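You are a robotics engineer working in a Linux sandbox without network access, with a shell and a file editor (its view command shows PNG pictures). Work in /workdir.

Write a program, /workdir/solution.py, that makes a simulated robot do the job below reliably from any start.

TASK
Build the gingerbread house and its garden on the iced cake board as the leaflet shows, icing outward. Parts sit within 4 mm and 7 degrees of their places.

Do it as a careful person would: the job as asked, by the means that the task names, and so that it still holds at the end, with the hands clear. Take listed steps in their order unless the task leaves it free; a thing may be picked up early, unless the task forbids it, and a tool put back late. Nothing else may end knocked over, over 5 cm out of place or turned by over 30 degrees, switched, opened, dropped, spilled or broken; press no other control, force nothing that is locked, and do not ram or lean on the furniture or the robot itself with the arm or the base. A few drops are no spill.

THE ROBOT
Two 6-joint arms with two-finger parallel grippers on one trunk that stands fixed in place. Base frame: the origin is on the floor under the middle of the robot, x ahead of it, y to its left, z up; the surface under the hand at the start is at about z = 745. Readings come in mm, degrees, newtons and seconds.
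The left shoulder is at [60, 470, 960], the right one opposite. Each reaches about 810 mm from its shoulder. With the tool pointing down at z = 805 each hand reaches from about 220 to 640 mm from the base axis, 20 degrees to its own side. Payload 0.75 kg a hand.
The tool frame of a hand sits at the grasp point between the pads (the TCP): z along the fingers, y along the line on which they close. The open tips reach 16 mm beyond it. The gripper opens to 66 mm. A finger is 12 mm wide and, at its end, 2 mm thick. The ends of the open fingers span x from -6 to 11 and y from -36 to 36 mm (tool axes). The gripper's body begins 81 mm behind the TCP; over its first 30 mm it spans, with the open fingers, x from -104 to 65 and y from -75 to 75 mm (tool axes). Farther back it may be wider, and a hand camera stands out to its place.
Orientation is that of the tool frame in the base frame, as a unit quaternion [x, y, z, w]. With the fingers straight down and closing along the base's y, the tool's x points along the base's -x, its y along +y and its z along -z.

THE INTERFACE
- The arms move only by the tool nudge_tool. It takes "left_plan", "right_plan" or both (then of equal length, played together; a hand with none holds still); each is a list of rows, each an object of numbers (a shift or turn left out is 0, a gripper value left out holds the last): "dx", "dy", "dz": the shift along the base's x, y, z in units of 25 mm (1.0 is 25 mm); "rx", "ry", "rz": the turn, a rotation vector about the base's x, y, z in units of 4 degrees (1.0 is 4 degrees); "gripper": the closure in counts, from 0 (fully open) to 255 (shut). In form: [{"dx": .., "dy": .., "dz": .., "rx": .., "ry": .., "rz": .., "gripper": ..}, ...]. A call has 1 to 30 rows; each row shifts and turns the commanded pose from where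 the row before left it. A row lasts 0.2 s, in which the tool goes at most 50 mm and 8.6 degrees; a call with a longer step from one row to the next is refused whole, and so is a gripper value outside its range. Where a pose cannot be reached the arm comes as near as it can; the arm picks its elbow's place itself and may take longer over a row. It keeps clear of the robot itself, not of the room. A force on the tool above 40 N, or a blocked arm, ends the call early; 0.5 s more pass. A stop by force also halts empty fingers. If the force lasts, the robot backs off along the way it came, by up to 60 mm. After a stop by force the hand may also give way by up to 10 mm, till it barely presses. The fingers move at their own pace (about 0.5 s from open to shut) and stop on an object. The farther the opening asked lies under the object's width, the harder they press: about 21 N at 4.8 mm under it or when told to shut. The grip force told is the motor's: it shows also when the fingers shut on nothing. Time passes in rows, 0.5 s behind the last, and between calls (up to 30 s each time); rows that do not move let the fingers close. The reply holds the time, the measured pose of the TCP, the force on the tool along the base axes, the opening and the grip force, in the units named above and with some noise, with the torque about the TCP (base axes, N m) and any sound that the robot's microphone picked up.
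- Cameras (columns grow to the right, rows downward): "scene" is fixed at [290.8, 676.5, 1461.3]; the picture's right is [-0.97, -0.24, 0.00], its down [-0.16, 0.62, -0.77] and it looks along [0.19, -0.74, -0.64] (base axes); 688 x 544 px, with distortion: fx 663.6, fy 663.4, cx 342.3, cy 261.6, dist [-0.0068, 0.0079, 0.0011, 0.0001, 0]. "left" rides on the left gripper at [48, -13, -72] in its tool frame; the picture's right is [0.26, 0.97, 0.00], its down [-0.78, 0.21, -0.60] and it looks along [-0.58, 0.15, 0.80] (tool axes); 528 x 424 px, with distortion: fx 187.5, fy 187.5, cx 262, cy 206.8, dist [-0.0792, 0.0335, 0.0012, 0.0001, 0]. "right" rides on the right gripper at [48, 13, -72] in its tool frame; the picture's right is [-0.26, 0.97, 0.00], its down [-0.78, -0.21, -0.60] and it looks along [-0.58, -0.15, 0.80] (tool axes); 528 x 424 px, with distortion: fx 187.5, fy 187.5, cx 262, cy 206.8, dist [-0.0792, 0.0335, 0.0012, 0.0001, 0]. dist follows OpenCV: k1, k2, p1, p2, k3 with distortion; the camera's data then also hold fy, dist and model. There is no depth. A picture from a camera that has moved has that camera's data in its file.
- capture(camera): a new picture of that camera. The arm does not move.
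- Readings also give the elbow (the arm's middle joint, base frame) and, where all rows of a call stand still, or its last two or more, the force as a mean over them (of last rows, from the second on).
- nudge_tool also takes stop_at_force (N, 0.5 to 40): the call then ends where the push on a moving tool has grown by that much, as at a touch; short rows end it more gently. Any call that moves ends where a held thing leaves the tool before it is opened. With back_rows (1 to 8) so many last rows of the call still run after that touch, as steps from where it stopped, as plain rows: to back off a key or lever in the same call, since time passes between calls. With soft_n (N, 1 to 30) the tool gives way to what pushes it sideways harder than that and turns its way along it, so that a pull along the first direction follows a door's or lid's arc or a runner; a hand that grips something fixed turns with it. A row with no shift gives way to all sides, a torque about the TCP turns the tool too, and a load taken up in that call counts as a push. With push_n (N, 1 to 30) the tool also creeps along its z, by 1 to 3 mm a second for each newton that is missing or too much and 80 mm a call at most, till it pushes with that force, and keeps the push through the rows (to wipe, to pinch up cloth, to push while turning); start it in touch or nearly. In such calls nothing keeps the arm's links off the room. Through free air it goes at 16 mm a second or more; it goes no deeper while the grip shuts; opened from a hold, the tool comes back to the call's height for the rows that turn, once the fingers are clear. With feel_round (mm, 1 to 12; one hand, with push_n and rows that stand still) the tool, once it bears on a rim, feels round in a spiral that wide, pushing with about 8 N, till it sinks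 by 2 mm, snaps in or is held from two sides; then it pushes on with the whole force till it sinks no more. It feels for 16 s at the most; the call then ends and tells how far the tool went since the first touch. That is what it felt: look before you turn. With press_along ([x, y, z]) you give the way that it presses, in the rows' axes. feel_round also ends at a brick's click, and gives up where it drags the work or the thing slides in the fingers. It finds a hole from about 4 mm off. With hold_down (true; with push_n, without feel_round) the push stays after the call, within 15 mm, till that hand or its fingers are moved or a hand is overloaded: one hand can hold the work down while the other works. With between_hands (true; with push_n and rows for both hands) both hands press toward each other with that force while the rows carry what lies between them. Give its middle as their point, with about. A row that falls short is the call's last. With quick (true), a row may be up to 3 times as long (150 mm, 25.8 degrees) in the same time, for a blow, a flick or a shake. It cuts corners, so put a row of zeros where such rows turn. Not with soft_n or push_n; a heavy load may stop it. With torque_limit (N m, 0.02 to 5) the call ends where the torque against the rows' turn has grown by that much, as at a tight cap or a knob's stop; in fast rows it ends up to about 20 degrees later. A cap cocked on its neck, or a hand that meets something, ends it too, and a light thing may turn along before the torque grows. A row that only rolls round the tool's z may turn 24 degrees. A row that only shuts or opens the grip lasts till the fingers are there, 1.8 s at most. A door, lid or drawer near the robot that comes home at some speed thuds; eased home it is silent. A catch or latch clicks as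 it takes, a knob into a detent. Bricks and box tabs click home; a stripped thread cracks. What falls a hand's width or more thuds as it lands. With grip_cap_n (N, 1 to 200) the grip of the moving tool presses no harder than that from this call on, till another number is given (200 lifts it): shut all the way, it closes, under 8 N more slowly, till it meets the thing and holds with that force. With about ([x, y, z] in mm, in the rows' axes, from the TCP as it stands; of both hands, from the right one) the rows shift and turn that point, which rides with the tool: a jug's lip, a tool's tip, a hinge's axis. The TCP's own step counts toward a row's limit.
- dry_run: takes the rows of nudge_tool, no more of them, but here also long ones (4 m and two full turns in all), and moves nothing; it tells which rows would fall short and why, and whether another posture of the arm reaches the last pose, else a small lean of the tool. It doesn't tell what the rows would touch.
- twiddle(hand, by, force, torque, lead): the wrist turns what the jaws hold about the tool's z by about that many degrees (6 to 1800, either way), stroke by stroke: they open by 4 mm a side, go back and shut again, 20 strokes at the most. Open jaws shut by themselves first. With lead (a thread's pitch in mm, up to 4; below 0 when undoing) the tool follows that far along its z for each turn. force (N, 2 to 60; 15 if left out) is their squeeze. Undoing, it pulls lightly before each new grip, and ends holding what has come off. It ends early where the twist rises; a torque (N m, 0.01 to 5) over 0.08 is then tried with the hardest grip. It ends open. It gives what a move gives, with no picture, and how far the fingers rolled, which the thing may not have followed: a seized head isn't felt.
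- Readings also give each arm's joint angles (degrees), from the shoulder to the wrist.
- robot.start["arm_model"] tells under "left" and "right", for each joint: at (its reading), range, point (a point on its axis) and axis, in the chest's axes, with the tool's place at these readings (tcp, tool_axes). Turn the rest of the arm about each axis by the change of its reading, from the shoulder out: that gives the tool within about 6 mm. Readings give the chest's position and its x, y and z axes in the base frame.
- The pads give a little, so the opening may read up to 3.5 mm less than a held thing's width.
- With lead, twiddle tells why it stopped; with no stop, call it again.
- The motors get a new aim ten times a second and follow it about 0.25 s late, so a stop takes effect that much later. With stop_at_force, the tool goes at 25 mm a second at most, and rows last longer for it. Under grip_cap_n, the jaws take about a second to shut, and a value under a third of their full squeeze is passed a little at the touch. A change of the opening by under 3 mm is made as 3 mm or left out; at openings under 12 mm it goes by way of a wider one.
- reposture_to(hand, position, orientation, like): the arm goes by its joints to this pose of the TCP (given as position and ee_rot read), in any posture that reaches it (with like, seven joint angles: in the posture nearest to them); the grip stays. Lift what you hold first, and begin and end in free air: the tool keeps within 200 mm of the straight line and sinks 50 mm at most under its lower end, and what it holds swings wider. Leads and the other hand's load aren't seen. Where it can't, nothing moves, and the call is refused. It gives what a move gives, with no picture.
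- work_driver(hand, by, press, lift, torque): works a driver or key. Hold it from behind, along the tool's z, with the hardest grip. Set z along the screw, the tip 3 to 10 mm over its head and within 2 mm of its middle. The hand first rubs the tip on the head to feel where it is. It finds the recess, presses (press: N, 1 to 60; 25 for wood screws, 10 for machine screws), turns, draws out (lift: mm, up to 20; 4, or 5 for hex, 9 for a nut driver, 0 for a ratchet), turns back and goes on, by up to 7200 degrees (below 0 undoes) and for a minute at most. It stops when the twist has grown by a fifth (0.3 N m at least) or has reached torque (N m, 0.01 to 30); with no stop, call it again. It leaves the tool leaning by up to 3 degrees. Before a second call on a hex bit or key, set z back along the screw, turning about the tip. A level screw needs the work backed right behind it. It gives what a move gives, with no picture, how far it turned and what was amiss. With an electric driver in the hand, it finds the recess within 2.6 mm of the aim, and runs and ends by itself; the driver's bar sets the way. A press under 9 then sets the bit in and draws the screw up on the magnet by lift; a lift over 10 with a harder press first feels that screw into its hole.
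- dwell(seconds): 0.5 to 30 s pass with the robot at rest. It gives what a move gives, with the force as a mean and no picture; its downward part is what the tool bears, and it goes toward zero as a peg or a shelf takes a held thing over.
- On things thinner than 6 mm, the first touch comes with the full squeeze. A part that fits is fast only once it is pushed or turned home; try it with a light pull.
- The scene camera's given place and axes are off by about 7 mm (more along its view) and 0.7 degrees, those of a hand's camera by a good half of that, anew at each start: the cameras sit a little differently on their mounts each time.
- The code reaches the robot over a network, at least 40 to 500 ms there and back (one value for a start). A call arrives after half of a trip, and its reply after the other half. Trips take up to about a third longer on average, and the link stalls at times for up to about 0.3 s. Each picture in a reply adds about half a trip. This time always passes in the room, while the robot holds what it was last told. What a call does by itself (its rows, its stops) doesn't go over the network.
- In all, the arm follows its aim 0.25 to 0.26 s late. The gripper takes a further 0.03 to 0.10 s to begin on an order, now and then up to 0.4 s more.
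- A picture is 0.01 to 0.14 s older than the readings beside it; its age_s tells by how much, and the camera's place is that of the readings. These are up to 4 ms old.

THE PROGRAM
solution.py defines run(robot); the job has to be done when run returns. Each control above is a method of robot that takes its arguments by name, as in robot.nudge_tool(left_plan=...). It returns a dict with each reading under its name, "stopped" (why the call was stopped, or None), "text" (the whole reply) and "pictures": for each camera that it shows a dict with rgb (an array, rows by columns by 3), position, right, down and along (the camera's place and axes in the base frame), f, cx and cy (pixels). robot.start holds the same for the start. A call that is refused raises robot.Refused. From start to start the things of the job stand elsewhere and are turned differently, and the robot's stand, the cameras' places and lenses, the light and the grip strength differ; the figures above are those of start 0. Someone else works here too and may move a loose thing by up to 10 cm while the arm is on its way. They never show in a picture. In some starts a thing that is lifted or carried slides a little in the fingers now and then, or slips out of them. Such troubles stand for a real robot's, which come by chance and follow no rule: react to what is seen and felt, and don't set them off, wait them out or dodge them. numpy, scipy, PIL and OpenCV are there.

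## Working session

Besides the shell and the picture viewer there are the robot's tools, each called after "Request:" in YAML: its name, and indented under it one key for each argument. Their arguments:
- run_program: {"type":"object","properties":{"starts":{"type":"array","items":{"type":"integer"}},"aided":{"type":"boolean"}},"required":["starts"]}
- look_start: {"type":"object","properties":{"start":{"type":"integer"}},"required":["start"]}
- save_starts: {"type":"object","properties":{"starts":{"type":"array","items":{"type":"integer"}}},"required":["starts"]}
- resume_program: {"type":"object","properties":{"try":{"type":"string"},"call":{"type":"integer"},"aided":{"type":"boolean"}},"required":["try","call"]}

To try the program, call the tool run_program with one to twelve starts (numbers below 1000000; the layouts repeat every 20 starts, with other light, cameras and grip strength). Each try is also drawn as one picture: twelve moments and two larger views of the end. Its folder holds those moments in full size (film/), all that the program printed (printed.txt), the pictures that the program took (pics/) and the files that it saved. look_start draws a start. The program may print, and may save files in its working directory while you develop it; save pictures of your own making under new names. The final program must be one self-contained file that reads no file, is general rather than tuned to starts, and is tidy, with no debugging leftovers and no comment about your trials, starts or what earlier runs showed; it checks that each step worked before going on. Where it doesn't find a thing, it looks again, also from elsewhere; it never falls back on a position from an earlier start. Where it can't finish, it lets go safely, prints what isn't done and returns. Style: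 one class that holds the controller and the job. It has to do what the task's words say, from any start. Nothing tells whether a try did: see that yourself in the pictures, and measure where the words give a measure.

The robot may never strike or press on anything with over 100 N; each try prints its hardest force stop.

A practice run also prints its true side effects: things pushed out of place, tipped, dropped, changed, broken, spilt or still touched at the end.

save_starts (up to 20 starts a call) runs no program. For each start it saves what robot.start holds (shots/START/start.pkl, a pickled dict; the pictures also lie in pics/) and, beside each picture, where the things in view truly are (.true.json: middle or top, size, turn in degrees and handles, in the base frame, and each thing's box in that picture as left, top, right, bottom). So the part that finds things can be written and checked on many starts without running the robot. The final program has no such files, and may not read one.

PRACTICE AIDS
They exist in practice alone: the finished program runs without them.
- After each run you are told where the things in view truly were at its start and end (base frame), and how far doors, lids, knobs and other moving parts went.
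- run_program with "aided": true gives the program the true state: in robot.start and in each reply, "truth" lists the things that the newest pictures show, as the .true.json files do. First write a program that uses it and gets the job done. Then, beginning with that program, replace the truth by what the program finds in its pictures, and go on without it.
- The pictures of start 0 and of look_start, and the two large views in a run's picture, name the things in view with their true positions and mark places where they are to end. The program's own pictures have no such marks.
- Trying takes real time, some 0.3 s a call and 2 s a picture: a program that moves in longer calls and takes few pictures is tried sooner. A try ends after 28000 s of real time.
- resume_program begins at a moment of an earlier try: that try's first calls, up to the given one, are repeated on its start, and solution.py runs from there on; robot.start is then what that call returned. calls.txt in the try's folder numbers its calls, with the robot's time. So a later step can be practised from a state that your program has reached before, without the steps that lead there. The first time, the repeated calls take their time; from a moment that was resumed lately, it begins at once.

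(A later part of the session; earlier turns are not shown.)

```bash
cd /workdir && cat src/bc_robot.py src/c_vision.py src/cc_belief.py src/d_fit.py
```

```text
# ---------------------------------------------------------------- the robot's own shapes
# A finger's frame is the tool's, shifted out along y to the finger's tip.

def finger_shape(side):
    flip = np.array([1, side, 1])

    def inner(x, z):
        return x, (15 - z) * 0.0986, z

    def edge(points, out):
        return line(np.array(points) * flip, np.array(out) * flip, "finger")

    wedge = [inner(-0.4, 15.5), inner(9, 15.5), (-0.4, 2.3, 15.5), (9.1, 2.3, 15.5), inner(-22.2, -45), inner(21, -45),
             (-22.2, 27.8, -45), (21.3, 27.8, -45)]
    base = [inner(-22.2, -45), inner(21, -40), inner(-26, -56), inner(29, -52), inner(-20, -82), inner(21, -82),
            (-22.2, 27.8, -45), (21, 26, -40), (29, 32, -52), (-26, 32, -56), (-20, 36, -82), (21, 36, -82)]
    return shape(hulls=[hull(np.array(wedge) * flip, 4), hull(np.array(base) * flip)],
                 lines=[edge([inner(-0.4, 15.5), inner(-22.2, -45)], (-1, -0.3, 0.3)),
                        edge([inner(8, 15.1), inner(-0.4, 15.1)], (0, -1, 1)),
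                        edge([(9.1, 2.3, 15), (17.2, 19.3, -25)], (1, 1, 0.3)),
                        edge([inner(8.1, -28), inner(10.6, -41)], (-1, -0.2, 0)),
                        edge([inner(10, -43), inner(17, -50.4)], (-1, 0, -1)),
                        edge([inner(15, -56.7), inner(6, -56.7)], (0, 0, 1))])


def palm_shape(side):
    """The gripper's body with both camera housings and the wrist; side is that of the camera along y."""
    return shape(hulls=[block(-24, 24, -75, 75, -108, -81), block(-108, -58, -22, 22, -137, -95), block(-60, 24, -24, 24, -150, -100),
                        block(24, 66, side * 13 - 18, side * 13 + 18, -100, -68)],
                 rods=[rod((0, 0, -150), (0, 0, -200), 32, "finger")])


FINGERS = {side: finger_shape(side) for side in (-1, 1)}
PALMS = {"left": palm_shape(-1), "right": palm_shape(1)}
FOREARM = shape(rods=[rod((0, 0, 0), (0, 0, FORE), 33, "finger")])
UPPER_ARM = shape(rods=[rod((0, 0, 0), (0, 0, UPPER), 55, "finger")])


def solid(form, T, colour="finger", body=None, margin=0.0):
    """A shape at a pose; margin is the gap that it is to keep when it moves."""
    return Record(form=form, T=T, colour=colour, body=body, margin=margin)


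def hand_solids(hand, T, gap):
    return [solid(FINGERS[side], T @ pose(Y * side * gap / 2), margin=1) for side in (-1, 1)] + [solid(PALMS[hand], T, margin=5)]


def arm_solids(hand, q):
    _, points, _ = chain(hand, q)
    return [solid(form, pose(points[k], rot(Z * q[0]) @ rot(Y * lean)), margin=10)
            for form, k, lean in ((FOREARM, 2, q[1] + q[2]), (UPPER_ARM, 1, q[1] + ELBOW_BEND))]


# ---------------------------------------------------------------- cameras

def camera_pose(picture):
    u, _, vt = np.linalg.svd(np.array([picture["right"], picture["down"], picture["along"]], float).T)
    return pose(picture["position"], u @ vt)


def make_view(picture):
    K = np.array([[picture["f"], 0, picture["cx"]], [0, picture.get("fy", picture["f"]), picture["cy"]], [0, 0, 1.0]])
    rgb = np.asarray(picture["rgb"], np.float32)
    return Record(rgb=rgb, tones=tone(cv2.GaussianBlur(rgb, (0, 0), 0.7)), maps={}, K=K, T=camera_pose(picture),
                  dist=np.array(picture.get("dist", np.zeros(5)), float))


def to_pixels(view, c):
    """Pixels of points given in the camera's axes; those out of the lens's field land far outside."""
    depth = np.maximum(c[:, 2], 1e-6)
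    x, y = c[:, 0] / depth, c[:, 1] / depth
    r = np.minimum(x * x + y * y, 9.0)
    k1, k2, p1, p2, k3 = view.dist
    gain = 1 + r * (k1 + r * (k2 + r * k3))
    u = x * gain + 2 * p1 * x * y + p2 * (r + 2 * x * x)
    v = y * gain + p1 * (r + 2 * y * y) + 2 * p2 * x * y
    return np.clip(np.stack([u * view.K[0, 0] + view.K[0, 2], v * view.K[1, 1] + view.K[1, 2]], 1), -2e4, 2e4)


def project(view, points):
    return to_pixels(view, apply(inv(view.T), np.reshape(points, (-1, 3))))


def rays(view, pixels):
    pixels = np.asarray(pixels, float).reshape(-1, 1, 2)
    n = cv2.undistortPointsIter(pixels, view.K, view.dist, None, None, (1, 12, 0)).reshape(-1, 2)
    return unit(np.c_[n, np.ones(len(n))]) @ view.T[:3, :3].T


def on_level(view, pixels, z):
    d = rays(view, pixels)
    return view.T[:3, 3] + d * ((z - view.T[2, 3]) / np.minimum(d[:, 2], -1e-3))[:, None]


def inside(view, pixels, margin=2):
    h, w = view.rgb.shape[:2]
    u, v = pixels[..., 0], pixels[..., 1]
    return (u >= margin) & (v >= margin) & (u <= w - 1 - margin) & (v <= h - 1 - margin)


def lookup(image, pixels):
    """Values of an image at an array of pixels, interpolated."""
    maps = pixels.reshape(-1, 2).astype(np.float32)
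    padded = np.zeros((-(-max(len(maps), 1) // 512) * 512, 2), np.float32)
    padded[:len(maps)] = maps
    values = cv2.remap(image, padded.reshape(-1, 512, 2), None, cv2.INTER_LINEAR, borderMode=cv2.BORDER_REPLICATE)
    return values.reshape((-1,) + image.shape[2:])[:len(maps)].reshape(pixels.shape[:-1] + image.shape[2:])



# ---------------------------------------------------------------- the belief
# All poses are frames in one Kalman filter. A frame hangs on a parent; a tool's frame hangs on its arm, whose joints
# truly stand off their readings by a fixed amount and by a sag that grows with gravity's lever.

def new_belief():
    return Record(frames=[], arms=[], P=np.zeros((0, 0)))


def new_unknowns(belief, sigma):
    belief.P = block_diag(belief.P, np.diag(np.square(sigma)))
    return slice(len(belief.P) - len(sigma), len(belief.P))


def six(shift, turn):
    """Deviations for a frame from those of its place (mm) and its turn (degrees)."""
    return np.r_[np.ones(3) * shift, np.ones(3) * turn * DEG]


TOOL_NOISE = six(0.7, 0.15)


def new_frame(belief, T, sigma, parent=None, arm=None, **more):
    belief.frames.append(Record(T=T, parent=parent, arm=arm, at=new_unknowns(belief, sigma), **more))
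    return belief.frames[-1]


def new_arm(belief, hand, q, mount):
    arm = Record(hand=hand, q=q, errors=np.zeros(12), at=new_unknowns(belief, DEG * np.r_[1.5, 1, 1, 3, 3, 3, 0, .7, .7, 1, 1, 0]))
    arm.tool = new_frame(belief, np.eye(4), TOOL_NOISE, arm=arm)
    arm.camera = new_frame(belief, mount, six(4, 0.4), arm.tool)
    belief.arms.append(arm)
    return arm


def levers(hand, q):
    """Gravity's lever about each joint, in half metres."""
    T, points, axes = chain(hand, q)
    return np.sum(axes * np.cross(T[:3, 3] - T[:3, 2] * 110 - points, -Z), 1) / 500


def true_angles(arm, q):
    return q + arm.errors[:6] + arm.errors[6:] * levers(arm.hand, q)


def world(f):
    if f.arm:
        return forward(f.arm.hand, true_angles(f.arm, f.arm.q)) @ f.T
    return f.T if f.parent is None else world(f.parent) @ f.T


def adjoint(T):
    """Turns a small nudge of a frame at pose T into the same motion in the axes that T is given in."""
    A = np.zeros((6, 6))
    A[:3, :3] = A[3:, 3:] = T[:3, :3]
    A[:3, 3:] = np.cross(T[:3, 3], T[:3, :3].T).T
    return A


def sensitivity(belief, f):
    """How a frame moves in the base axes with each unknown."""
    if f is None:
        return np.zeros((6, len(belief.P)))
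    J = sensitivity(belief, f.parent)
    J[:, f.at] = adjoint(world(f))
    if f.arm:
        _, points, axes = chain(f.arm.hand, true_angles(f.arm, f.arm.q))
        twists = np.c_[np.cross(points, axes), axes].T
        J[:, f.arm.at] = np.c_[twists, twists * levers(f.arm.hand, f.arm.q)]
    return J


def relative_sensitivity(belief, f, other):
    """How a frame is nudged against another one with each unknown."""
    return adjoint(inv(world(f))) @ (sensitivity(belief, f) - sensitivity(belief, other))


def doubt(belief, f, other, points=((0, 0, 0),)):
    """The largest deviation (mm) of points of a frame against another frame."""
    J = relative_sensitivity(belief, f, other)
    S = J @ belief.P @ J.T
    moves = [adjoint(pose(-np.array(p, float)))[:3] for p in points]
    return max(np.sqrt(np.linalg.eigvalsh(A @ S @ A.T)[-1]) for A in moves)


def shift_belief(belief, step):
    for f in belief.frames:
        if step[f.at].any():
            f.T = nudged(f.T, step[f.at])
    for arm in belief.arms:
        arm.errors = arm.errors + step[arm.at]


def snapshot(belief):
    return [f.T for f in belief.frames], [arm.errors for arm in belief.arms], belief.P.copy()


def restore(belief, kept):
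    for f, T in zip(belief.frames, kept[0]):
        f.T = T
    for arm, errors in zip(belief.arms, kept[1]):
        arm.errors = errors
    belief.P = kept[2].copy()


def loosen(belief, f, sigma, keep=1.0):
    """Adds doubt to a frame, and keeps only that share of what tied it to the rest."""
    belief.P[f.at] *= keep
    belief.P[:, f.at] *= keep
    belief.P[f.at, f.at] += np.diag(np.square(sigma))


def set_frame(belief, f, T, sigma, parent=None):
    f.T, f.parent = T, parent
    loosen(belief, f, sigma, 0)


def hang(belief, f, parent):
    """Gives a frame a new parent without moving it."""
    A = np.eye(len(belief.P))
    A[f.at] = relative_sensitivity(belief, f, parent)
    belief.P = A @ belief.P @ A.T
    f.T, f.parent = (world(f) if parent is None else inv(world(parent)) @ world(f)), parent


def set_angles(belief, arm, q):
    """New readings; what was learnt of the tool's local error fades as the arm moves on."""
    keep = np.exp(-np.linalg.norm(q - arm.q) / (40 * DEG))
    arm.q, arm.tool.T = q, between(np.eye(4), arm.tool.T, keep)
    loosen(belief, arm.tool, TOOL_NOISE * np.sqrt(1 - keep ** 2), keep)


def angles_for(arm, T):
    """The readings at which the tool truly has pose T."""
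    q = inverse(arm.hand, T @ inv(arm.tool.T)) - arm.errors[:6]
    return q - arm.errors[6:] * levers(arm.hand, q)


# ---------------------------------------------------------------- fitting shapes to pictures
# A body is a frame with a shape. The scene lists all that may hide it: records of a shape, its pose and its colour.

def tone(rgb):
    """Redness, blueness and brightness, as logarithms."""
    log = np.log(rgb + 10)
    return np.stack([log[..., 0] - log[..., 1], log[..., 2] - log[..., 1], log.mean(-1)], -1)


def unlike(tones, colour):
    """How many deviations the tones lie from a colour."""
    if colour == "stripes":
        return np.minimum(unlike(tones, "red"), unlike(tones, "white"))
    mean, deviation, slope = COLOURS[colour]
    d = tones - np.array(mean, np.float32)
    return np.sqrt(((d[..., 0] - slope[0] * d[..., 2]) / deviation[0]) ** 2
                   + ((d[..., 1] - slope[1] * d[..., 0]) / deviation[1]) ** 2 + (d[..., 2] / deviation[2]) ** 2)


def likeness(view, colour, blur=0):
    """A map of how well each pixel has the colour, from 0 to 1."""
    if (colour, blur) not in view.maps:
        view.maps[colour, blur] = (cv2.GaussianBlur(likeness(view, colour), (0, 0), blur) if blur
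                                   else np.clip((3.8 - unlike(view.tones, colour)) / 1.6, 0, 1).astype(np.float32))
    return view.maps[colour, blur]


def first_hit(view, scene, d):
    """Depth and index of the thing that each ray from the camera meets first."""
    depths = np.full((len(scene) + 1, len(d)), 1e9)
    for row, thing in zip(depths, scene):
        row[:] = cast(thing.form, apply(inv(thing.T), view.T[:3, 3]), d @ thing.T[:3, :3])
    return depths.min(0), depths.argmin(0)


def visible_edges(view, body, scene, spacing=3.5):
    """Points on the body's outline that the view should show against another colour."""
    T = world(body)
    eye = apply(inv(T), view.T[:3, 3])
    rows, colours = outline(body.form, eye)
    length = np.linalg.norm(rows[:, 1] - rows[:, 0], axis=1)
    points, which, share = dotted(rows[:, 0], rows[:, 1], 0.8)
    along = unit(rows[:, 1] - rows[:, 0])[which]
    uv = project(view, apply(T, points))
    tangent = project(view, apply(T, points + along * 0.1)) - uv
    scale = np.linalg.norm(tangent, axis=1) * 10
    run = np.cumsum(np.where(inside(view, uv, 4), scale * (length / np.bincount(which))[which], 0))
    corner = np.minimum(share, 1 - share) * length[which] * scale
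    keep = np.flatnonzero((np.diff(run // spacing, prepend=0) > 0) & ((corner > 1.2) | (length[which] < 6)))
    points, uv, which, along = points[keep], uv[keep], which[keep], along[keep]
    out = np.cross(along, points - eye)
    out = unit(out * np.sign(np.sum(out * rows[which, 2], 1))[:, None])
    normal = unit(tangent[keep])[:, ::-1] * [1, -1]
    normal *= np.sign(np.sum(normal * (project(view, apply(T, points + out * 0.1)) - uv), 1))[:, None]
    colours, reach = colours[which], np.linalg.norm(points - eye, axis=1)
    keep = cast(body.form, eye, unit(points + out * 0.15 - eye)) > reach - 2.5
    others = [thing for thing in scene if thing.body is not body]
    if others and keep.any():
        depth, hit = first_hit(view, others, rays(view, np.concatenate([uv + 3 * normal, uv - 2.5 * normal])))
        behind = np.array([thing.colour for thing in others] + [""])[hit[:len(uv)]]
        keep &= (depth[:len(uv)] > reach - 3) & (depth[len(uv):] > reach - 3)
        keep &= (behind != colours) | (depth[:len(uv)] < reach + 1) & (colours != body.colour)
    return Record(body=body, points=points[keep], uv=uv[keep], normal=normal[keep], colours=colours[keep])


def measure_edges(view, edges, reach):
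    """Looks along each outline point's normal for the step out of its colour."""
    steps = np.arange(-2 * reach - 4, 2 * reach + 5) / 2
    path = edges.uv[:, None] + steps[:, None] * edges.normal[:, None]
    aside = edges.normal[:, None, ::-1] * [0.8, -0.8]
    profile = (lookup(view.rgb, path + aside) + lookup(view.rgb, path - aside)) / 2
    tones = tone(profile)
    slope = np.linalg.norm(profile[:, 2:] - profile[:, :-2], axis=2)
    off = np.zeros(tones.shape[:2], np.float32)
    for colour in np.unique(edges.colours):
        off[edges.colours == colour] = unlike(tones[edges.colours == colour], colour)
    inner, outer = off[:, 1:-7], off[:, 7:-1]
    contrast = np.linalg.norm((tones[:, 7:-1] - tones[:, 1:-7]) * np.float32([2, 2, 1]), axis=2)
    before, peak, after = slope[:, 2:-4], slope[:, 3:-3], slope[:, 4:-2]
    merit = (np.clip((4.6 - inner) / 1.5, 0, 1) * np.clip((outer - inner + 0.3) / 1.2, 0, 1) * np.clip((contrast - 0.07) / 0.2, 0, 1)
             * (peak >= before) * (peak > after) * inside(view, path[:, 4:-4]))
    strength = np.sqrt(peak / np.maximum((peak * (merit > 0)).max(1, keepdims=True), 1e-6))
    best = np.argmax(merit * strength * np.exp(-np.square(steps[4:-4] / reach)), 1)
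    rows = np.arange(len(best))
    b, p, a = before[rows, best], peak[rows, best], after[rows, best]
    shift = steps[4:-4][best] + 0.25 * (a - b) / np.maximum(2 * p - a - b, 1e-6)
    edges.merit = merit[rows, best]
    edges.found = edges.uv + np.where(edges.merit > 0, shift, 0)[:, None] * edges.normal
    return edges


def misses(view, edges):
    """How far each found edge lies from the outline (pixels), and how the outline moves as the body is nudged."""
    p = edges.points
    uv = np.split(project(view, apply(world(edges.body), np.concatenate([p, p + X * 0.05, p + Y * 0.05, p + Z * 0.05]))), 4)
    gradient = np.stack([np.sum((moved - uv[0]) * edges.normal, 1) * 20 for moved in uv[1:]], 1)
    return np.sum((edges.found - uv[0]) * edges.normal, 1), np.c_[gradient, np.cross(p, gradient)]


def edge_equations(view, edges, tolerance):
    """Robust normal equations for the body's nudge; all its edges may be seen a little too far out or in."""
    miss, J = misses(view, edges)
    J = lifted(J, 1)
    weight = edges.merit / (1 + (miss / tolerance) ** 2) ** 2 / (1.2 * tolerance) ** 2
    H, g = J.T @ (J * weight[:, None]), J.T @ (miss * weight)
    share = H[:6, 6] / (H[6, 6] + 1 / 0.2 ** 2)
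    return H[:6, :6] - np.outer(share, H[6, :6]), g[:6] - share * g[6]


def fit(belief, view, bodies, scene, reaches=(8, 4, 2.5), blurs=()):
    """Corrects the belief so that the bodies' outlines lie on the view's edges; gives the edges of each body."""
    view.T = world(view.frame)
    total = search(belief, view, bodies, scene(), blurs) if blurs else np.zeros(len(belief.P))
    groups = []
    for reach in reaches:
        things = scene()
        groups = [visible_edges(view, body, things, 3.5 if reach < 5 else 5) for body in bodies]
        groups = [measure_edges(view, edges, reach) for edges in groups if len(edges.uv) > 2]
        if not groups:
            return []
        J = np.concatenate([relative_sensitivity(belief, edges.body, view.frame) for edges in groups])
        PJ = belief.P @ J.T
        S = J @ PJ + np.diag(np.tile(six(0.12, 0.08) ** 2, len(groups)))
        for share in (0.8, 0.5, 0.35, 0.3):
            H, g = zip(*[edge_equations(view, edges, max(reach * share, 0.8)) for edges in groups])
            H = block_diag(*H)
            gain = np.linalg.solve((H @ S + np.eye(len(S))).T, PJ.T).T
            step = gain @ (np.concatenate(g) + H @ J @ total) - total
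            shift_belief(belief, step)
            total += step
            view.T = world(view.frame)
    belief.P = belief.P - gain @ H @ PJ.T
    belief.P = (belief.P + belief.P.T) / 2
    for edges in groups:
        edges.good = (edges.merit > 0.2) & (np.abs(misses(view, edges)[0]) < 1.3)
    return groups


def support(groups, body=None):
    """How many outline points were found where the fit has them, and how many were looked for."""
    good = np.concatenate([edges.good for edges in groups if body is None or edges.body is body] + [np.zeros(0, bool)])
    return int(good.sum()), len(good)


def agreement(view, edges, steps, blur):
    """For each trial nudge of a body: how well its outline then parts its colours from the rest."""
    p = edges.points @ Rotation.from_rotvec(steps[:, 3:]).as_matrix().transpose(0, 2, 1) + steps[:, None, :3]
    uv = project(view, apply(world(edges.body), p.reshape(-1, 3))).reshape(len(steps), -1, 2)
    total = np.zeros(len(steps))
    for colour in np.unique(edges.colours):
        pick = edges.colours == colour
        image, step = likeness(view, colour, blur), edges.normal[pick] * (blur + 0.7)
        total += np.sum((lookup(image, uv[:, pick] - step) - lookup(image, uv[:, pick] + step)) * inside(view, uv[:, pick]), 1)
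    return total


def search(belief, view, bodies, scene, blurs, count=400):
    """Shifts the belief, within its doubt, to where the bodies' colours fit best, by ever narrower random trials."""
    groups = [edges for edges in (visible_edges(view, body, scene, 9) for body in bodies) if len(edges.uv)]
    if not groups:
        return np.zeros(len(belief.P))
    J = np.concatenate([relative_sensitivity(belief, edges.body, view.frame) for edges in groups])
    scale = np.tile([1, 1, 1, 60, 60, 60], len(groups))[:, None]
    values, vectors = np.linalg.eigh(J * scale @ belief.P @ (J * scale).T)
    wide = values >= min(0.5, values[-1])
    modes = belief.P @ (J * scale).T @ (vectors[:, wide] / np.sqrt(values[wide]))
    rng, n = np.random.default_rng(0), wide.sum()
    best, spread = np.zeros((1, n)), np.eye(n)
    for blur in blurs:
        trials = np.r_[best, best[rng.integers(len(best), size=count)] + rng.standard_normal((count, n)) @ np.linalg.cholesky(spread).T]
        steps = np.split(trials @ (J @ modes).T, len(groups), 1)
        score = sum(agreement(view, edges, step, blur) for edges, step in zip(groups, steps)) - 0.1 * np.sum(trials ** 2, 1)
        best = trials[np.argsort(-score)[:12]]
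        spread = 0.2 * spread + 0.25 * np.atleast_2d(np.cov(best.T))
    shift_belief(belief, modes @ best[0])
    view.T = world(view.frame)
    return modes @ best[0]
```

```bash
cd /workdir && cat src/f_plan.py src/fb_route.py
```

```text
# ---------------------------------------------------------------- planning
# A grasp is the tool's pose in the part's frame. An option is a grasp by one hand at one pose of the part.

PINCH = np.array([4.3, 0, 11.0])  # the middle of the finger tips' contact, in the tool's frame
PLAY = 9.0  # how much wider than a part the fingers open
HANDOVER_COST, STOPOVER_COST = 2.0, 1.0
EASY = 3.5  # the cost of a grasp that is still at ease


def crowd(solids, floor=TABLE):
    return Record(solids=solids, floor=floor, Ti=np.array([inv(s.T) for s in solids]).reshape(-1, 4, 4),
                  boxes=np.array([s.form.box for s in solids]).reshape(-1, 2, 3).transpose(1, 0, 2))


def slack(movers, things, enough=4.0):
    """By how much the movers keep more than their margins from the table and the things, up to enough."""
    least = enough
    for mover in movers:
        form = mover.form
        least = min(least, np.min(form.balls[:, :3] @ mover.T[2, :3] - form.balls[:, 3]) + mover.T[2, 3] - things.floor - mover.margin)
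        T = things.Ti @ mover.T
        rough = box_distance(things.boxes, T[:, :3, :3] @ form.middle + T[:, :3, 3]) - form.radius - mover.margin
        for k in np.argsort(rough):
            if least < -12 or rough[k] >= least:
                break
            least = room_between(things.solids[k].form, form, T[k], least + mover.margin) - mover.margin
    return least


def strain(arm, tools):
    """What it costs an arm to take tool poses: nothing at ease, and infinitely much out of reach."""
    spare = leeway(inverse(arm.hand, tools) - arm.errors[:6]) / DEG
    cost = np.sum(np.square(np.maximum(1 - spare / [10, 8, 22, 25, 22, 12], 0)) * [1, 1, 2.5, 1, 2, 1], -1)
    return np.where(spare.min(-1) > 0, cost, np.inf)


def grasp_set(kind, touch, across, along, width, depth, cost):
    """Grasps that touch there, close across and point along; each has a width, a depth to back out of and a cost."""
    G, ones = poses(touch, across, along) @ pose(-PINCH), np.ones(len(along))
    lever = G[:, :3, :3] @ PINCH + G[:, :3, 3] - kind.centre
    return Record(G=G, width=width * ones, depth=depth * ones, lever=lever, cost=cost + np.linalg.norm(lever, axis=1) / 120)


def chosen(grasps, keep):
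    return Record(**{name: values[keep] for name, values in vars(grasps).items()})


def gathered(kind, options):
    """The grasps of some options, each at its option's cost."""
    G, width, depth, cost = (np.array([getattr(o, name) for o in options]) for name in ("G", "width", "depth", "cost"))
    return grasp_set(kind, G[:, :3, :3] @ PINCH + G[:, :3, 3], G[:, :3, 1], G[:, :3, 2], width, depth, cost)


def signs(rng, count):
    return rng.choice((-1.0, 1.0), (count, 1))


def face_grasps(kind, rng, count):
    def within(x, z):
        return distance(kind.form, grasps.G[:, :3, :3] @ (x, 0, z) + grasps.G[:, :3, 3]) < -1

    along = unit(rng.normal(size=(12 * count, 3)) * [1, 0, 1])
    grasps = grasp_set(kind, rng.uniform(*kind.form.box, along.shape) * [1, 0, 1], signs(rng, len(along)) * Y, along, kind.width, 0, 0)
    grasps = chosen(grasps, within(4, 15) & ~within(4, -40))
    grasps = chosen(grasps, np.flatnonzero(within(-0.5, 14) & within(9, 14) & within(4, 7))[:count])
    inner = np.array([within(x, z) for z in range(-35, 6, 5) for x in (0.2 * z - 4, 12 - 0.2 * z)])
    grasps.depth = 55.0 - 5 * (np.argmax(np.r_[inner, np.ones((1, len(grasps.G)))], 0) // 2)
    grasps.cost += 0.12 * np.sum(~inner[-6:], 0) + grasps.depth / 100
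    return grasps


def sample_grasps(kind, rng, count=2500):
    """Random grasps of a kind of part."""
    if kind.form.slabs:
        faces = face_grasps(kind, rng, count)
        if kind.colour == "ginger":
            return faces
        lean = rng.uniform(-1.35, 1.35, (count // 8, 1))
        tiers = grasp_set(kind, Z * TIERS[-1][1], signs(rng, len(lean)) * X, np.sin(lean) * Y - np.cos(lean) * Z, 2 * TIERS[-1][0], 16, 1.2)
        return Record(**{name: np.r_[values, vars(tiers)[name]] for name, values in vars(faces).items()})
    across = unit(rng.normal(size=(count, 3)) * [1, 1, 0.55 if kind.form is LOLLIPOP else 0])
    side = unit(np.cross(across, Z))
    if kind.form is STICK:
        lean = rng.uniform(-1, 1, (count, 1))
        along = side * np.cos(lean) + Z * np.sin(lean)
        return grasp_set(kind, rng.uniform(-45, 45, (count, 1)) * Z - along * 1.5, across, along, kind.width, 6 / np.cos(lean[:, 0]) + 8, 0)
    lean = rng.uniform(-1.6, 1.6, (count, 1))
    along = side * np.sin(lean) + np.cross(side, across) * -np.cos(lean)
    grasps = grasp_set(kind, kind.centre + along * 0.5, across, along, kind.width, 16, np.square(across[:, 2]) * 2)
    return chosen(grasps, np.abs(across[:, 2]) < 0.72)


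def symmetries(kind):
    """The turns of a part that leave it as it is."""
    if kind.form.slabs:
        return np.array([flat(0, 0, angle, 0) for angle in ((0,) if kind.colour == "ginger" else (0, np.pi))])
    spins = np.array([flat(0, 0, angle, 0) for angle in np.arange(30) * 12 * DEG])
    return np.r_[spins, spins @ pose(R=rot(X * np.pi))] if kind.form is STICK else spins


def backed(tool, by):
    return shifted(tool, -tool[..., :3, 2] * np.asarray(by)[..., None])


def make_offer(arm, kind, grasps, T, way, rise):
    """The costs for an arm of the grasps on a part at each of the poses T, from which it is to rise along way."""
    tools = T[:, None] @ grasps.G
    cost = np.max([strain(arm, t) for t in (tools, shifted(tools, way * rise), backed(tools, grasps.depth + 14))], 0)
    torque = np.linalg.norm(np.cross(grasps.lever @ T[:, :3, :3].transpose(0, 2, 1), way), axis=-1)
    cost = cost + grasps.cost + 0.8 * (1 + tools[..., 2, 2]) + torque / 70
    lowest = np.min([tools[..., 2, :] @ (x, y, z, 1) for x, z in ((0, 15), (9, 15)) for y in (-13, 13)]
                    + [tools[..., 2, :] @ (x, y, -81, 1) for x in (-24, 24) for y in (-75, 75)], 0)
    cost = np.where(lowest > TABLE + 1, cost, np.inf)
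    return Record(arm=arm, kind=kind, grasps=grasps, T=T, way=way, rise=rise, tools=tools, cost=cost, checked={})


def clearance_cost(offer, turn, g, things):
    """What the nearness of other things adds to the cost of an option."""
    if (turn, g) not in offer.checked:
        hand, grasps, tool = offer.arm.hand, offer.grasps, offer.tools[turn, g]
        wide, back = grasps.width[g] + PLAY, grasps.depth[g] + 14
        least = 4.0
        for T, gap in ((tool, wide), (backed(tool, back), wide), (backed(tool, back / 2), wide),
                       (shifted(tool, offer.way * offer.rise), grasps.width[g]), (shifted(tool, offer.way * offer.rise / 2), grasps.width[g])):
            least = slack(hand_solids(hand, T, gap) + arm_solids(hand, inverse(hand, T))[:1], things, least)
            if least < 0:
                break
        if least >= 0:
            least = min(least, room_between(PALMS[hand], offer.kind.form, inv(grasps.G[g]), 10) - 6)
        offer.checked[turn, g] = np.square(1 - least / 4) * 1.2 if least >= 0 else np.inf
    return offer.checked[turn, g]


def option(offer, turn, g, cost):
    grasps = offer.grasps
    return Record(hand=offer.arm.hand, G=grasps.G[g], width=grasps.width[g], depth=grasps.depth[g], T=offer.T[turn],
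                  way=offer.way, rise=offer.rise, cost=cost)


def families(cost, tools, lever):
    """The usable options in families of like grasps, the cheapest first; of each family, ever dearer members."""
    turn, g = np.nonzero(np.isfinite(cost))
    order = np.argsort(cost[turn, g])
    turn, g = turn[order], g[order]
    traits = np.c_[tools[turn, g, :3, 2] * 2.6, tools[turn, g, :3, 1] * 0.8, lever[g] / 45].round().astype(int)
    _, first, family = np.unique((traits + 8) @ 16 ** np.arange(9), return_index=True, return_inverse=True)
    for k in np.argsort(first):
        members = np.flatnonzero(family == k)
        members = members[np.unique(np.geomspace(1, len(members), 9).astype(int)) - 1]
        yield list(zip(turn[members], g[members]))


def free_options(offer, things, wanted=40, tried=120):
    """A varied choice of an offer's options that touch nothing, cheapest first."""
    found = []
    for family in itertools.islice(families(offer.cost, offer.tools, offer.grasps.lever), tried):
        for turn, g in family:
            if np.isfinite(clearance_cost(offer, turn, g, things)):
                found.append(option(offer, turn, g, offer.cost[turn, g] + clearance_cost(offer, turn, g, things)))
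                break
        if len(found) == wanted:
            break
    return sorted(found, key=lambda o: o.cost)


def direct_options(take, give, things, limit=np.inf):
    """The cheapest pair of options found that take and give a part with one grasp, or None."""
    cost, best = take.cost + give.cost, None
    for family in itertools.islice(families(cost, give.tools, give.grasps.lever), 100):
        for turn, g in family:
            if cost[turn, g] < limit - 0.1 and np.isfinite(clearance_cost(take, 0, g, things)):
                total = cost[turn, g] + clearance_cost(take, 0, g, things) + clearance_cost(give, turn, g, things)
                if total < limit:
                    limit, best = total, [option(take, 0, g, 0), option(give, turn, g, total)]
    return best


def cheapest(plans):
    return min(filter(None, plans), key=lambda plan: plan[-1].cost, default=None)


def resting_poses(kind, board, front, things, rng, keep_off=(), count=500):
    """Poses in which a sweet may lie clear of all things, on the board or on the table behind its front."""
    lying = pose(Z * 11, rot(X * 100.1 * DEG)) if kind.form is LOLLIPOP else np.eye(4)
    found, standing = [], crowd([s for s in things.solids if s.form is not BOARD], -np.inf)
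    for x, y, yaw in rng.uniform((front + 20, -420, -np.pi), (600, 330, np.pi), (count, 3)):
        T = flat(x, y, yaw) @ lying
        if slack([solid(kind.form, T, margin=25)], crowd(keep_off, -np.inf)) < 0:
            continue
        if np.all(np.abs(apply(inv(board) @ T, kind.form.balls[:, :3])[:, :2]) < BOARD.box[1, :2] - 12):
            T = shifted(T, Z * (BOARD_TOP - TABLE))
            if slack([solid(kind.form, T, margin=15)], standing) > 0 and distance(BEADS, apply(inv(board) @ T, kind.form.balls[:, :3])).min() > 8:
                found.append(T)
        elif slack([solid(kind.form, T, margin=20)], crowd(things.solids, -np.inf)) > 0:
            found.append(T)
    return found


def bead_grasps(rng, count=600):
    """Grasps of the board by one of its long pairs of beads, with the finger tips down on the icing."""
    lean = rng.uniform(-1.05, 1.05, (count, 1))
    touch = signs(rng, count) * X * 46 + rng.uniform(12, 52, (count, 1)) * Y + (4.5 * np.cos(lean) + 4.7 * np.abs(np.sin(lean))) * Z
    return grasp_set(HANDLE, touch, signs(rng, count) * X, np.sin(lean) * Y - np.cos(lean) * Z, HANDLE.width, 14, 0)


def hands_fit(first, second):
    """Whether the second hand can take a part that the first one holds, and the first one can leave it then."""
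    tips = [apply(o.G, PINCH) for o in (first, second)]
    if first.G[:3, 2] @ second.G[:3, 2] > 0.6 or np.linalg.norm(tips[0] - tips[1]) < 16:
        return False
    for still, mover in ((first, second), (second, first)):
        things = crowd(hand_solids(still.hand, still.G, still.width + PLAY), -np.inf)
        for back in (0, mover.depth + 14):
            movers = hand_solids(mover.hand, backed(mover.G, back), mover.width + PLAY)
            if slack(movers[2:], things, 15) < 15 or slack(movers[:2], things, 5) < 5:
                return False
    return True


def meeting_pose(arms, first, second, things, rng, count=3000):
    """A pose of the part in free air at which both hands have their grasps with ease, or None."""
    T = np.tile(np.eye(4), (count, 1, 1))
    T[:, :3, :3] = Rotation.random(count, random_state=rng).as_matrix()
    T[:, :3, 3] = rng.uniform((320, -90, 930), (450, 90, 1040), (count, 3)) - T[:, :3, :3] @ apply(second.G, PINCH)
    cost = 0
    for o in (first, second):
        cost = cost + strain(arms[o.hand], T @ o.G) + strain(arms[o.hand], backed(T @ o.G, o.depth + 45)) + (1 + (T @ o.G)[:, 2, 2]) ** 2
    for k in np.argsort(cost)[:12]:
        if np.isfinite(cost[k]):
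            hands = [hand_solids(o.hand, T[k] @ o.G, 66) for o in (first, second)]
            limbs = [arm_solids(o.hand, inverse(o.hand, T[k] @ o.G)) for o in (first, second)]
            if min(slack(sum(hands + limbs, []), things, 25), slack(limbs[0], crowd(limbs[1] + hands[1]), 25),
                   slack(limbs[1], crowd(hands[0]), 25)) >= 25:
                return T[k]
    return None


def relay_options(arms, kind, takes, gives, things, rng):
    """The cheapest chain of options found that passes a part from hand to hand, once or twice, or None."""
    def link(first, second):
        if hands_fit(first, second):
            return meeting_pose(arms, first, second, things, rng)
        return None

    pairs = sorted(itertools.product(takes, gives), key=lambda p: p[0].cost + p[1].cost + HANDOVER_COST * (p[0].hand == p[1].hand))
    grasps, tried = sample_grasps(kind, rng, 400), 0
    for first, last in pairs:
        chain_ = [first, last]
        if first.hand == last.hand:
            tried += 1
            if tried > 8:
                continue
            other = HANDS[first.hand == "left"]
            facing = np.maximum(grasps.G[:, :3, 2] @ first.G[:3, 2], grasps.G[:, :3, 2] @ last.G[:3, 2])
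            middles = (Record(hand=other, G=grasps.G[g], width=grasps.width[g], depth=grasps.depth[g])
                       for g in np.argsort(grasps.cost + 3 * np.maximum(facing, -0.1))[:40])
            chain_.insert(1, next((m for m in middles if hands_fit(first, m) and hands_fit(m, last)
                                   and room_between(PALMS[other], kind.form, inv(m.G), 10) > 6), None))
            if chain_[1] is None:
                continue
        meetings = [link(a, b) for a, b in zip(chain_, chain_[1:])]
        if all(T is not None for T in meetings):
            chain_ = [first] + [Record(**vars(o), meeting=T) for o, T in zip(chain_[1:], meetings)]
            chain_[-1].cost += first.cost + HANDOVER_COST * len(meetings)
            return chain_
    return None


# ---------------------------------------------------------------- routes and viewpoints

# The robot's stand, and the end of the table that belongs to other work.
BOUNDS = [solid(shape(hulls=[block(*box, 400)]), np.eye(4)) for box in ((-200, 185, -700, 700, 0, 845), (200, 900, -1200, -640, 700, 810))]


def carried_solids(arm, q):
    """An arm at readings q with what it holds."""
    q = true_angles(arm, q)
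    tool = forward(arm.hand, q) @ arm.tool.T
    held = [solid(arm.held.form, tool @ arm.held.T, arm.held.colour, arm.held)] if arm.held else []
    return held + hand_solids(arm.hand, tool, arm.gap) + arm_solids(arm.hand, q)


def stride(hand, q0, q1):
    """About how far the hand's farthest points go between two sets of joint angles."""
    shift, turn = apart(forward(hand, q0), forward(hand, q1))
    return max(shift + 110 * turn, 130 * np.abs(q1 - q0).max())


def find_route(arm, goal, things, rng, keep=16.0):
    """Joint angles from where the arm is to the goal, between which it moves freely, or None."""
    def room(q):
        return slack(carried_solids(arm, q), things, 45)

    def free(a, b):
        length, s = stride(arm.hand, nodes[a], nodes[b]) * 1.15, 0.0
        while s < length:
            need = min([keep] + [spare - 1.5 + 0.22 * way for end, spare in enumerate(ends) for k, way in ((a, s), (b, length - s)) if k == end])
            over = room(nodes[a] + (nodes[b] - nodes[a]) * s / length) - need
            if over < 0:
                return False
            s += over + max(need / 2, 4)
        return True

    nodes = [arm.q, goal]
    ends = [room(q) for q in nodes]
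    if ends[1] < -1:
        return None
    for tool in [forward(arm.hand, q) for q in nodes]:
        toward = unit((SHOULDER[arm.hand] - tool[:3, 3]) * [1, 1, 0])
        moves = [Z * 45, Z * 90, Z * 150, Z * 90 + toward * 50, Z * 160 + toward * 90, -tool[:3, 2] * 45, Z * 50 - tool[:3, 2] * 80]
        nodes += [inverse(arm.hand, shifted(tool, move)) for move in moves]
    for _ in range(24):
        q = nodes[0] + (goal - nodes[0]) * rng.uniform(0, 1) + rng.normal(0, 12 * DEG, 6)
        nodes.append(q - rng.uniform(0, 35 * DEG) * np.array([0, 1, -0.4, 0, 0, 0]))
    nodes = nodes[:2] + [q for q in nodes[2:] if leeway(q).min() > 0 and room(q) > keep]
    lengths = np.array([[stride(arm.hand, a, b) + 40 for a in nodes] for b in nodes])
    cleared = set()
    for _ in range(70):
        before = dijkstra(lengths, indices=1, return_predecessors=True)[1]
        if before[0] < 0:
            break
        path = [0]
        while path[-1] != 1:
            path.append(before[path[-1]])
        for a, b in zip(path, path[1:]):
            if (a, b) not in cleared and not free(a, b):
                lengths[a, b] = lengths[b, a] = np.inf
                break
            cleared.add((a, b))
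        else:
            return [nodes[k] for k in path[1:]]
    return None


def viewpoints(arm, target, rng, near=130, far=330, count=1500):
    """Readings at which the arm's camera has the target point in sight, with what each costs, cheapest first."""
    azimuth, rise, roll = rng.uniform((-np.pi, 15 * DEG, -np.pi), (np.pi, 80 * DEG, np.pi), (count, 3)).T
    reach = rng.uniform(near, far, count)
    out = np.c_[np.cos(azimuth) * np.cos(rise), np.sin(azimuth) * np.cos(rise), np.sin(rise)]
    along = unit(rng.normal(0, 0.2, (count, 3)) - out)
    side = unit(np.cross(along, Z))
    down = np.cross(along, side) * np.cos(roll)[:, None] + side * np.sin(roll)[:, None]
    tools = poses(target + out * reach[:, None], down, along) @ inv(arm.camera.T)
    q = inverse(arm.hand, tools) - arm.errors[:6]
    cost = strain(arm, tools) + reach / 150 + 0.25 * np.abs(q - arm.q) @ [1, 1, 1, 1, 1, 0.7]
    return [(q[k], cost[k]) for k in np.argsort(cost) if np.isfinite(cost[k])]


def foreseen_doubt(belief, view, bodies, scene, f, other, points):
    """The doubt that would be left between two frames after a picture from the view."""
    view.T = world(view.frame)
    groups = [edges for edges in (visible_edges(view, body, scene, 7) for body in bodies) if len(edges.uv) > 2]
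    kept = belief.P
    if groups:
        for edges in groups:
            edges.found, edges.merit = edges.uv, np.ones(len(edges.uv))
        J = np.concatenate([relative_sensitivity(belief, edges.body, view.frame) for edges in groups])
        H, PJ = block_diag(*[edge_equations(view, edges, 1.5)[0] for edges in groups]), belief.P @ J.T
        belief.P = kept - PJ @ np.linalg.solve(H @ J @ PJ + np.eye(len(H)), H) @ PJ.T
    left = doubt(belief, f, other, points)
    belief.P = kept
    return left
```

```bash
cd /workdir && cat src/g_robot.py
```

```text
# ---------------------------------------------------------------- the controller and the job

class Setback(Exception):
    """A step did not work out; the job goes on from what is then seen and held."""


def read_angles(hand, reply):
    """An arm's joint angles, refined by the finer readings of its tool's and its elbow's places."""
    q = np.delete(reply[hand + "_joint angles"], 2) * JOINT_SIGN[hand] * DEG
    T, points, axes = chain(hand, q)
    fine = 0.04 * DEG
    J = np.r_[np.cross(axes, T[:3, 3] - points).T / 0.05, np.cross(axes, points[2] - points).T * [1, 1, 0, 0, 0, 0] / 0.1,
              axes.T / fine, np.eye(6) / fine]
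    turn = rotvec(Rotation.from_quat(reply[hand + "_ee_rot"]).as_matrix() @ T[:3, :3].T)
    miss = np.r_[(reply[hand + "_position"] - T[:3, 3]) / 0.05, (reply[hand + "_elbow"] - points[2]) / 0.1, turn / fine, np.zeros(6)]
    return q + np.linalg.lstsq(J, miss, rcond=None)[0]


AIM_NOISE = six(0.5, 0.17)
BAND_DOUBT = DEG * np.array([0.03, 0.1, 0.12, 0.1, 0.12, 0.08, 0.02, 0.07, 0.06, 0.05, 0.06, 0.05])


def friction_band(arm, q):
    """By how much the joints stand beyond their aims: in the middle, and how far friction keeps them off it."""
    load = levers(arm.hand, q)
    middle = np.array([0, -0.24, 0.3, 0, 0, 0]) + load * [0, 1.67, 0, 2.3, 3, 0]
    half = np.array([0.17, 0.36, 0.38, 0.25, 0.25, 0.22]) + np.abs(load) * [0, 0.85, 0, 0, 0, 0]
    return middle * DEG + arm.band[:6], np.maximum(half * DEG + arm.band[6:], 0.03 * DEG)


def tool_jacobian(hand, q):
    """How the tool is nudged by each joint."""
    T, points, axes = chain(hand, q)
    return adjoint(inv(T)) @ np.c_[np.cross(points, axes), axes].T


def joint_scatter(arm):
    """The covariance of the motors' aims."""
    A = np.linalg.inv(tool_jacobian(arm.hand, arm.q)) * AIM_NOISE
    return A @ A.T + np.eye(6) * (0.03 * DEG) ** 2


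def learn_band(arm, miss, sense):
    """Corrects the friction band by what the joints that slid in that sense missed; what was learnt elsewhere fades."""
    keep, arm.band_at = np.exp(-np.linalg.norm(arm.q - arm.band_at) / (30 * DEG)), arm.q
    arm.band, P = arm.band * keep, arm.band_P * keep ** 2 + np.diag(BAND_DOUBT ** 2) * (1.01 - keep ** 2)
    slid = sense != 0
    H = np.c_[np.eye(6), -np.diag(sense)][slid]
    gain = P @ H.T @ np.linalg.inv(H @ P @ H.T + joint_scatter(arm)[slid][:, slid])
    arm.band, arm.band_P = arm.band + gain @ np.clip(miss[slid], -0.6 * DEG, 0.6 * DEG), P - gain @ H @ P


def gauge(tool, points, way=Z):
    """Turns a nudge of the tool into the errors that count: those of points that ride with it, less so along way."""
    across = (np.eye(3) - 0.65 * np.outer(way, way)) @ tool[:3, :3] / np.sqrt(len(points))
    return np.vstack([across @ adjoint(pose(-p))[:3] for p in points] + [np.eye(6)[3:] * 22])


def fine_step(arm, T, W):
    """The joint steps toward pose T, of only those joints that do more good than their scatter does harm."""
    A, error, scatter = W @ tool_jacobian(arm.hand, arm.q), W @ offset(world(arm.tool), T), joint_scatter(arm)
    steps = []
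    for used in list(itertools.product((0, 1), repeat=6))[1:]:
        B = A * used
        step = np.linalg.solve(B.T @ B + np.eye(6) * 25, B.T @ error)
        steps.append((np.sum(np.square(error - B @ step)) + np.trace(B @ scatter @ B.T), step))
    return min(steps, key=lambda pair: pair[0])[1]


class Builder:
    def __init__(self, robot):
        self.robot, self.rng, self.belief = robot, np.random.default_rng(0), new_belief()
        self.arms, self.bodies, self.orders, self.board, self.front, self.reply = {}, [], {}, None, None, robot.start
        self.overseer = new_frame(self.belief, camera_pose(robot.start["pictures"]["scene"]), six([6, 6, 12], 0.6))
        for hand in HANDS:
            view, q = make_view(robot.start["pictures"][hand]), read_angles(hand, robot.start)
            mount = inv(forward(hand, q)) @ view.T
            arm = self.arms[hand] = new_arm(self.belief, hand, q, mount)
            vars(arm).update(given_mount=mount, lens=view, gap=robot.start[hand + "_finger_gap"], held=None, grasp=None, exit=None,
                             aim=None, band=np.zeros(12), band_P=np.diag(BAND_DOUBT ** 2), band_at=q, grip_cap=200)
            view.frame = arm.camera
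            fingers = [new_frame(self.belief, pose(Y * side * arm.gap / 2), six(0, 0), arm.tool, form=FINGERS[side], colour="finger")
                       for side in (-1, 1)]
            fit(self.belief, view, fingers, list, blurs=(9, 6, 4, 2.5, 1.5))

    # ---- moving

    def other(self, arm):
        return self.arms[HANDS[arm.hand == "left"]]

    def command(self, arm, control, **arguments):
        """Calls a control that moves the arm, and notes the readings."""
        try:
            self.reply = control(**arguments)
        except self.robot.Refused as refusal:
            arm.aim = None
            raise Setback(f"the {arm.hand} arm refused: {refusal}")
        for hand, each in self.arms.items():
            set_angles(self.belief, each, read_angles(hand, self.reply))
            each.gap = self.reply[hand + "_finger_gap"]
        if self.reply["stopped"]:
            arm.aim = None
            raise Setback(f"the {arm.hand} arm was stopped: {self.reply['stopped']}")

    def take_aim(self, arm, aim):
        """Gives the motors a new aim near the present posture."""
        arm.aim, T = aim, forward(arm.hand, aim)
        self.command(arm, self.robot.reposture_to, hand=arm.hand, position=T[:3, 3].tolist(),
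                     orientation=Rotation.from_matrix(T[:3, :3]).as_quat().tolist(), like=list(self.reply[arm.hand + "_joint angles"]))

    def rest(self, arm):
        """Aims the motors so that the arm neither creeps nor presses."""
        aim = arm.q - friction_band(arm, arm.q)[0]
        if arm.aim is None or np.abs(aim - arm.aim).max() > 0.45 * DEG:
            self.take_aim(arm, aim)

    def send(self, arm, aims, gap=None, **more):
        """Plays joint aims as rows, one or more for each."""
        rows, T = [], forward(arm.hand, arm.aim)
        for aim in aims:
            goal = forward(arm.hand, aim)
            step = np.r_[(goal[:3, 3] - T[:3, 3]) / 25, rotvec(goal[:3, :3] @ T[:3, :3].T) / (4 * DEG)]
            count = int(max(np.linalg.norm(step[:3]), np.linalg.norm(step[3:])) / 1.95) + 1
            rows += [dict(zip(("dx", "dy", "dz", "rx", "ry", "rz"), (step / count).tolist())) for _ in range(count)]
            T = goal
        if gap is not None:
            rows[0]["gripper"] = int(np.clip(round((65.9 - gap) / 0.2555), 0, 255)) if gap > 0 else 255
        arm.aim = aims[-1]
        for first in range(0, len(rows), 30):
            self.command(arm, self.robot.nudge_tool, **{arm.hand + "_plan": rows[first:first + 30]}, **more)

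    def set_gap(self, arm, gap, cap=200):
        """Opens or shuts the fingers while the arm stands still."""
        self.rest(arm)
        more = {"grip_cap_n": cap} if cap != arm.grip_cap else {}
        arm.grip_cap = cap
        self.send(arm, [arm.aim] * (2 if cap == 200 else 7), gap, **more)

    def inch(self, arm, T, W=None, free=True):
        """One small step toward tool pose T, aiming ahead by what friction holds back; in free air, learns how much that is."""
        start, step = arm.q, fine_step(arm, T, gauge(T, [PINCH], np.zeros(3)) if W is None else W)
        if leeway(start + step).min() < -7 * DEG:
            raise Setback(f"the {arm.hand} arm does not reach")
        sense = np.sign(step) * (np.abs(step) > 0.025 * DEG)
        goal, (middle, half) = start + step * np.abs(sense), friction_band(arm, start)
        self.take_aim(arm, goal - middle + half * sense)
        learn_band(arm, arm.q - goal, sense * (np.abs(step) > 0.05 * DEG) * free)

    def glide(self, arm, T, pace=10.0, W=None, free=True):
        """Moves the tool straight to pose T in steps of about pace mm, the first one shorter."""
        start = world(arm.tool)
        shift, turn = apart(start, T)
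        count = int((shift + 110 * turn) / pace + 1.5)
        for k in range(1, count + 1):
            self.inch(arm, between(start, T, (k - 0.6) / (count - 0.6)), W, free)

    def settle(self, arm, T, W, within):
        """Brings the tool to pose T, correcting till the gauge shows no more than that."""
        for attempt in range(7):
            if np.linalg.norm(W @ offset(world(arm.tool), T)) < within * (1 + attempt / 12):
                break
            self.glide(arm, T, W=W)

    def travel(self, arm, goal, gap=None, make_way=True):
        """Takes the arm to joint readings by a free route; the other one makes way if it has to and may."""
        other = self.other(arm)
        if make_way and slack(carried_solids(arm, goal), crowd(carried_solids(other, other.q), -np.inf), 35) < 35:
            self.retire(other)
        self.rest(arm)
        if gap is not None and gap > arm.gap + 1:
            self.set_gap(arm, gap)
        route = find_route(arm, goal, self.obstacles(arm), self.rng)
        if route is None and make_way:
            self.retire(other)
        for keep in (16, 7):
            route = route or find_route(arm, goal, self.obstacles(arm), self.rng, keep)
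        if route is None:
            raise Setback(f"no free way for the {arm.hand} arm")
        aims = []
        for a, b in zip([arm.q] + route, route):
            shift, turn = apart(forward(arm.hand, a), forward(arm.hand, b))
            count = int(max(shift / 32, max(turn, np.abs(b - a).max()) / (6 * DEG))) + 2
            share = np.arange(count + 1) / count
            for q in a + np.outer(share - 0.6 * np.sin(2 * np.pi * share) / (2 * np.pi), b - a):
                middle, half = friction_band(arm, q)
                aims.append(q - middle + half * np.clip((b - a) / (0.2 * DEG), -1, 1))
        self.send(arm, aims + aims[-1:] * 2 + [goal - middle], gap)

    def retire(self, arm):
        """Draws an arm back to its own side."""
        home = DEG * np.array([-20 if arm.hand == "left" else 20, -24, 112, 0, 80, np.clip(arm.q[5] / DEG, -120, 120)])
        if np.abs(arm.q - home)[:5].max() > 5 * DEG:
            self.travel(arm, home, make_way=False)

    # ---- seeing

    def solids(self, without=()):
        return [solid(body.form, world(body), body.colour, body) for body in self.bodies
                if body.known and not any(body is left_out for left_out in without)]

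    def scene(self):
        loose = self.solids([arm.held for arm in self.arms.values()])
        return loose + [part for arm in self.arms.values() for part in carried_solids(arm, arm.q)]

    def obstacles(self, arm):
        other = self.other(arm)
        return crowd(self.solids([arm.held, other.held]) + carried_solids(other, other.q) + BOUNDS)

    def picture(self, arm=None):
        """A view from an arm's camera, or else from the scene camera."""
        camera = arm.hand if arm else "scene"
        view = make_view(self.robot.capture(camera=camera)["pictures"][camera])
        if arm:
            set_angles(self.belief, arm, inverse(arm.hand, view.T @ inv(arm.given_mount)))
        view.frame = arm.camera if arm else self.overseer
        view.T = world(view.frame)
        return view

    def examine(self, view, bodies):
        """Fits bodies to a view; one whose outline is not found keeps its pose. Tells for each whether it was found."""
        verdicts, bodies = {}, list(bodies)
        while bodies:
            kept = snapshot(self.belief)
            view.T = world(view.frame)
            spread = max(doubt(self.belief, body, view.frame, body.form.box) * view.K[0, 0]
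                         / np.linalg.norm(apply(world(body), body.form.middle) - view.T[:3, 3]) for body in bodies)
            blurs = [blur for blur in (10, 7, 5, 3.5, 2.5, 1.5) if blur < spread] if spread > 4 else ()
            groups = fit(self.belief, view, bodies, self.scene, (8, 4, 2.5) if spread > 1.5 else (4, 2.5), blurs)
            shares = []
            for body in bodies:
                good, sought = support(groups, body)
                body.sighting = good, sought
                shares.append(good / sought if sought >= 10 else 1)
                verdicts[id(body)] = None if sought < 10 else shares[-1] >= 0.5
            if min(shares) >= 0.5:
                break
            restore(self.belief, kept)
            del bodies[int(np.argmin(shares))]
        view.T = world(view.frame)
        return list(verdicts.values())

    def look(self, arm, bodies):
        return self.examine(self.picture(arm), bodies)

    def watch(self, arm, bodies, f, other, points, keep_off=(), good=0.6):
        """Takes an arm to where its camera tells best how frame f lies against the other; keeps it off some solids."""
        def left_at(q):
            kept, before = snapshot(self.belief), arm.q
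            set_angles(self.belief, arm, q)
            left = foreseen_doubt(self.belief, arm.lens, bodies, self.scene(), f, other, points)
            arm.q = before
            restore(self.belief, kept)
            return left

        things = crowd(self.obstacles(arm).solids + list(keep_off))
        target = apply(world(f), np.mean(points, 0))
        choices = [(left_at(arm.q) / good, None)] if slack(carried_solids(arm, arm.q), things, 20) >= 20 else []
        if not choices or choices[0][0] > 1:
            for q, cost in viewpoints(arm, target, self.rng)[:150]:
                if all(p is None or stride(arm.hand, p, q) > 90 for _, p in choices) and slack(carried_solids(arm, q), things, 28) >= 28:
                    choices.append((left_at(q) / good + 0.1 * cost, q))
                    if len(choices) > 12:
                        break
        if not choices:
            raise Setback(f"no place for the {arm.hand} camera")
        q = min(choices, key=lambda choice: choice[0])[1]
        if q is not None:
            self.travel(arm, q, make_way=False)
```

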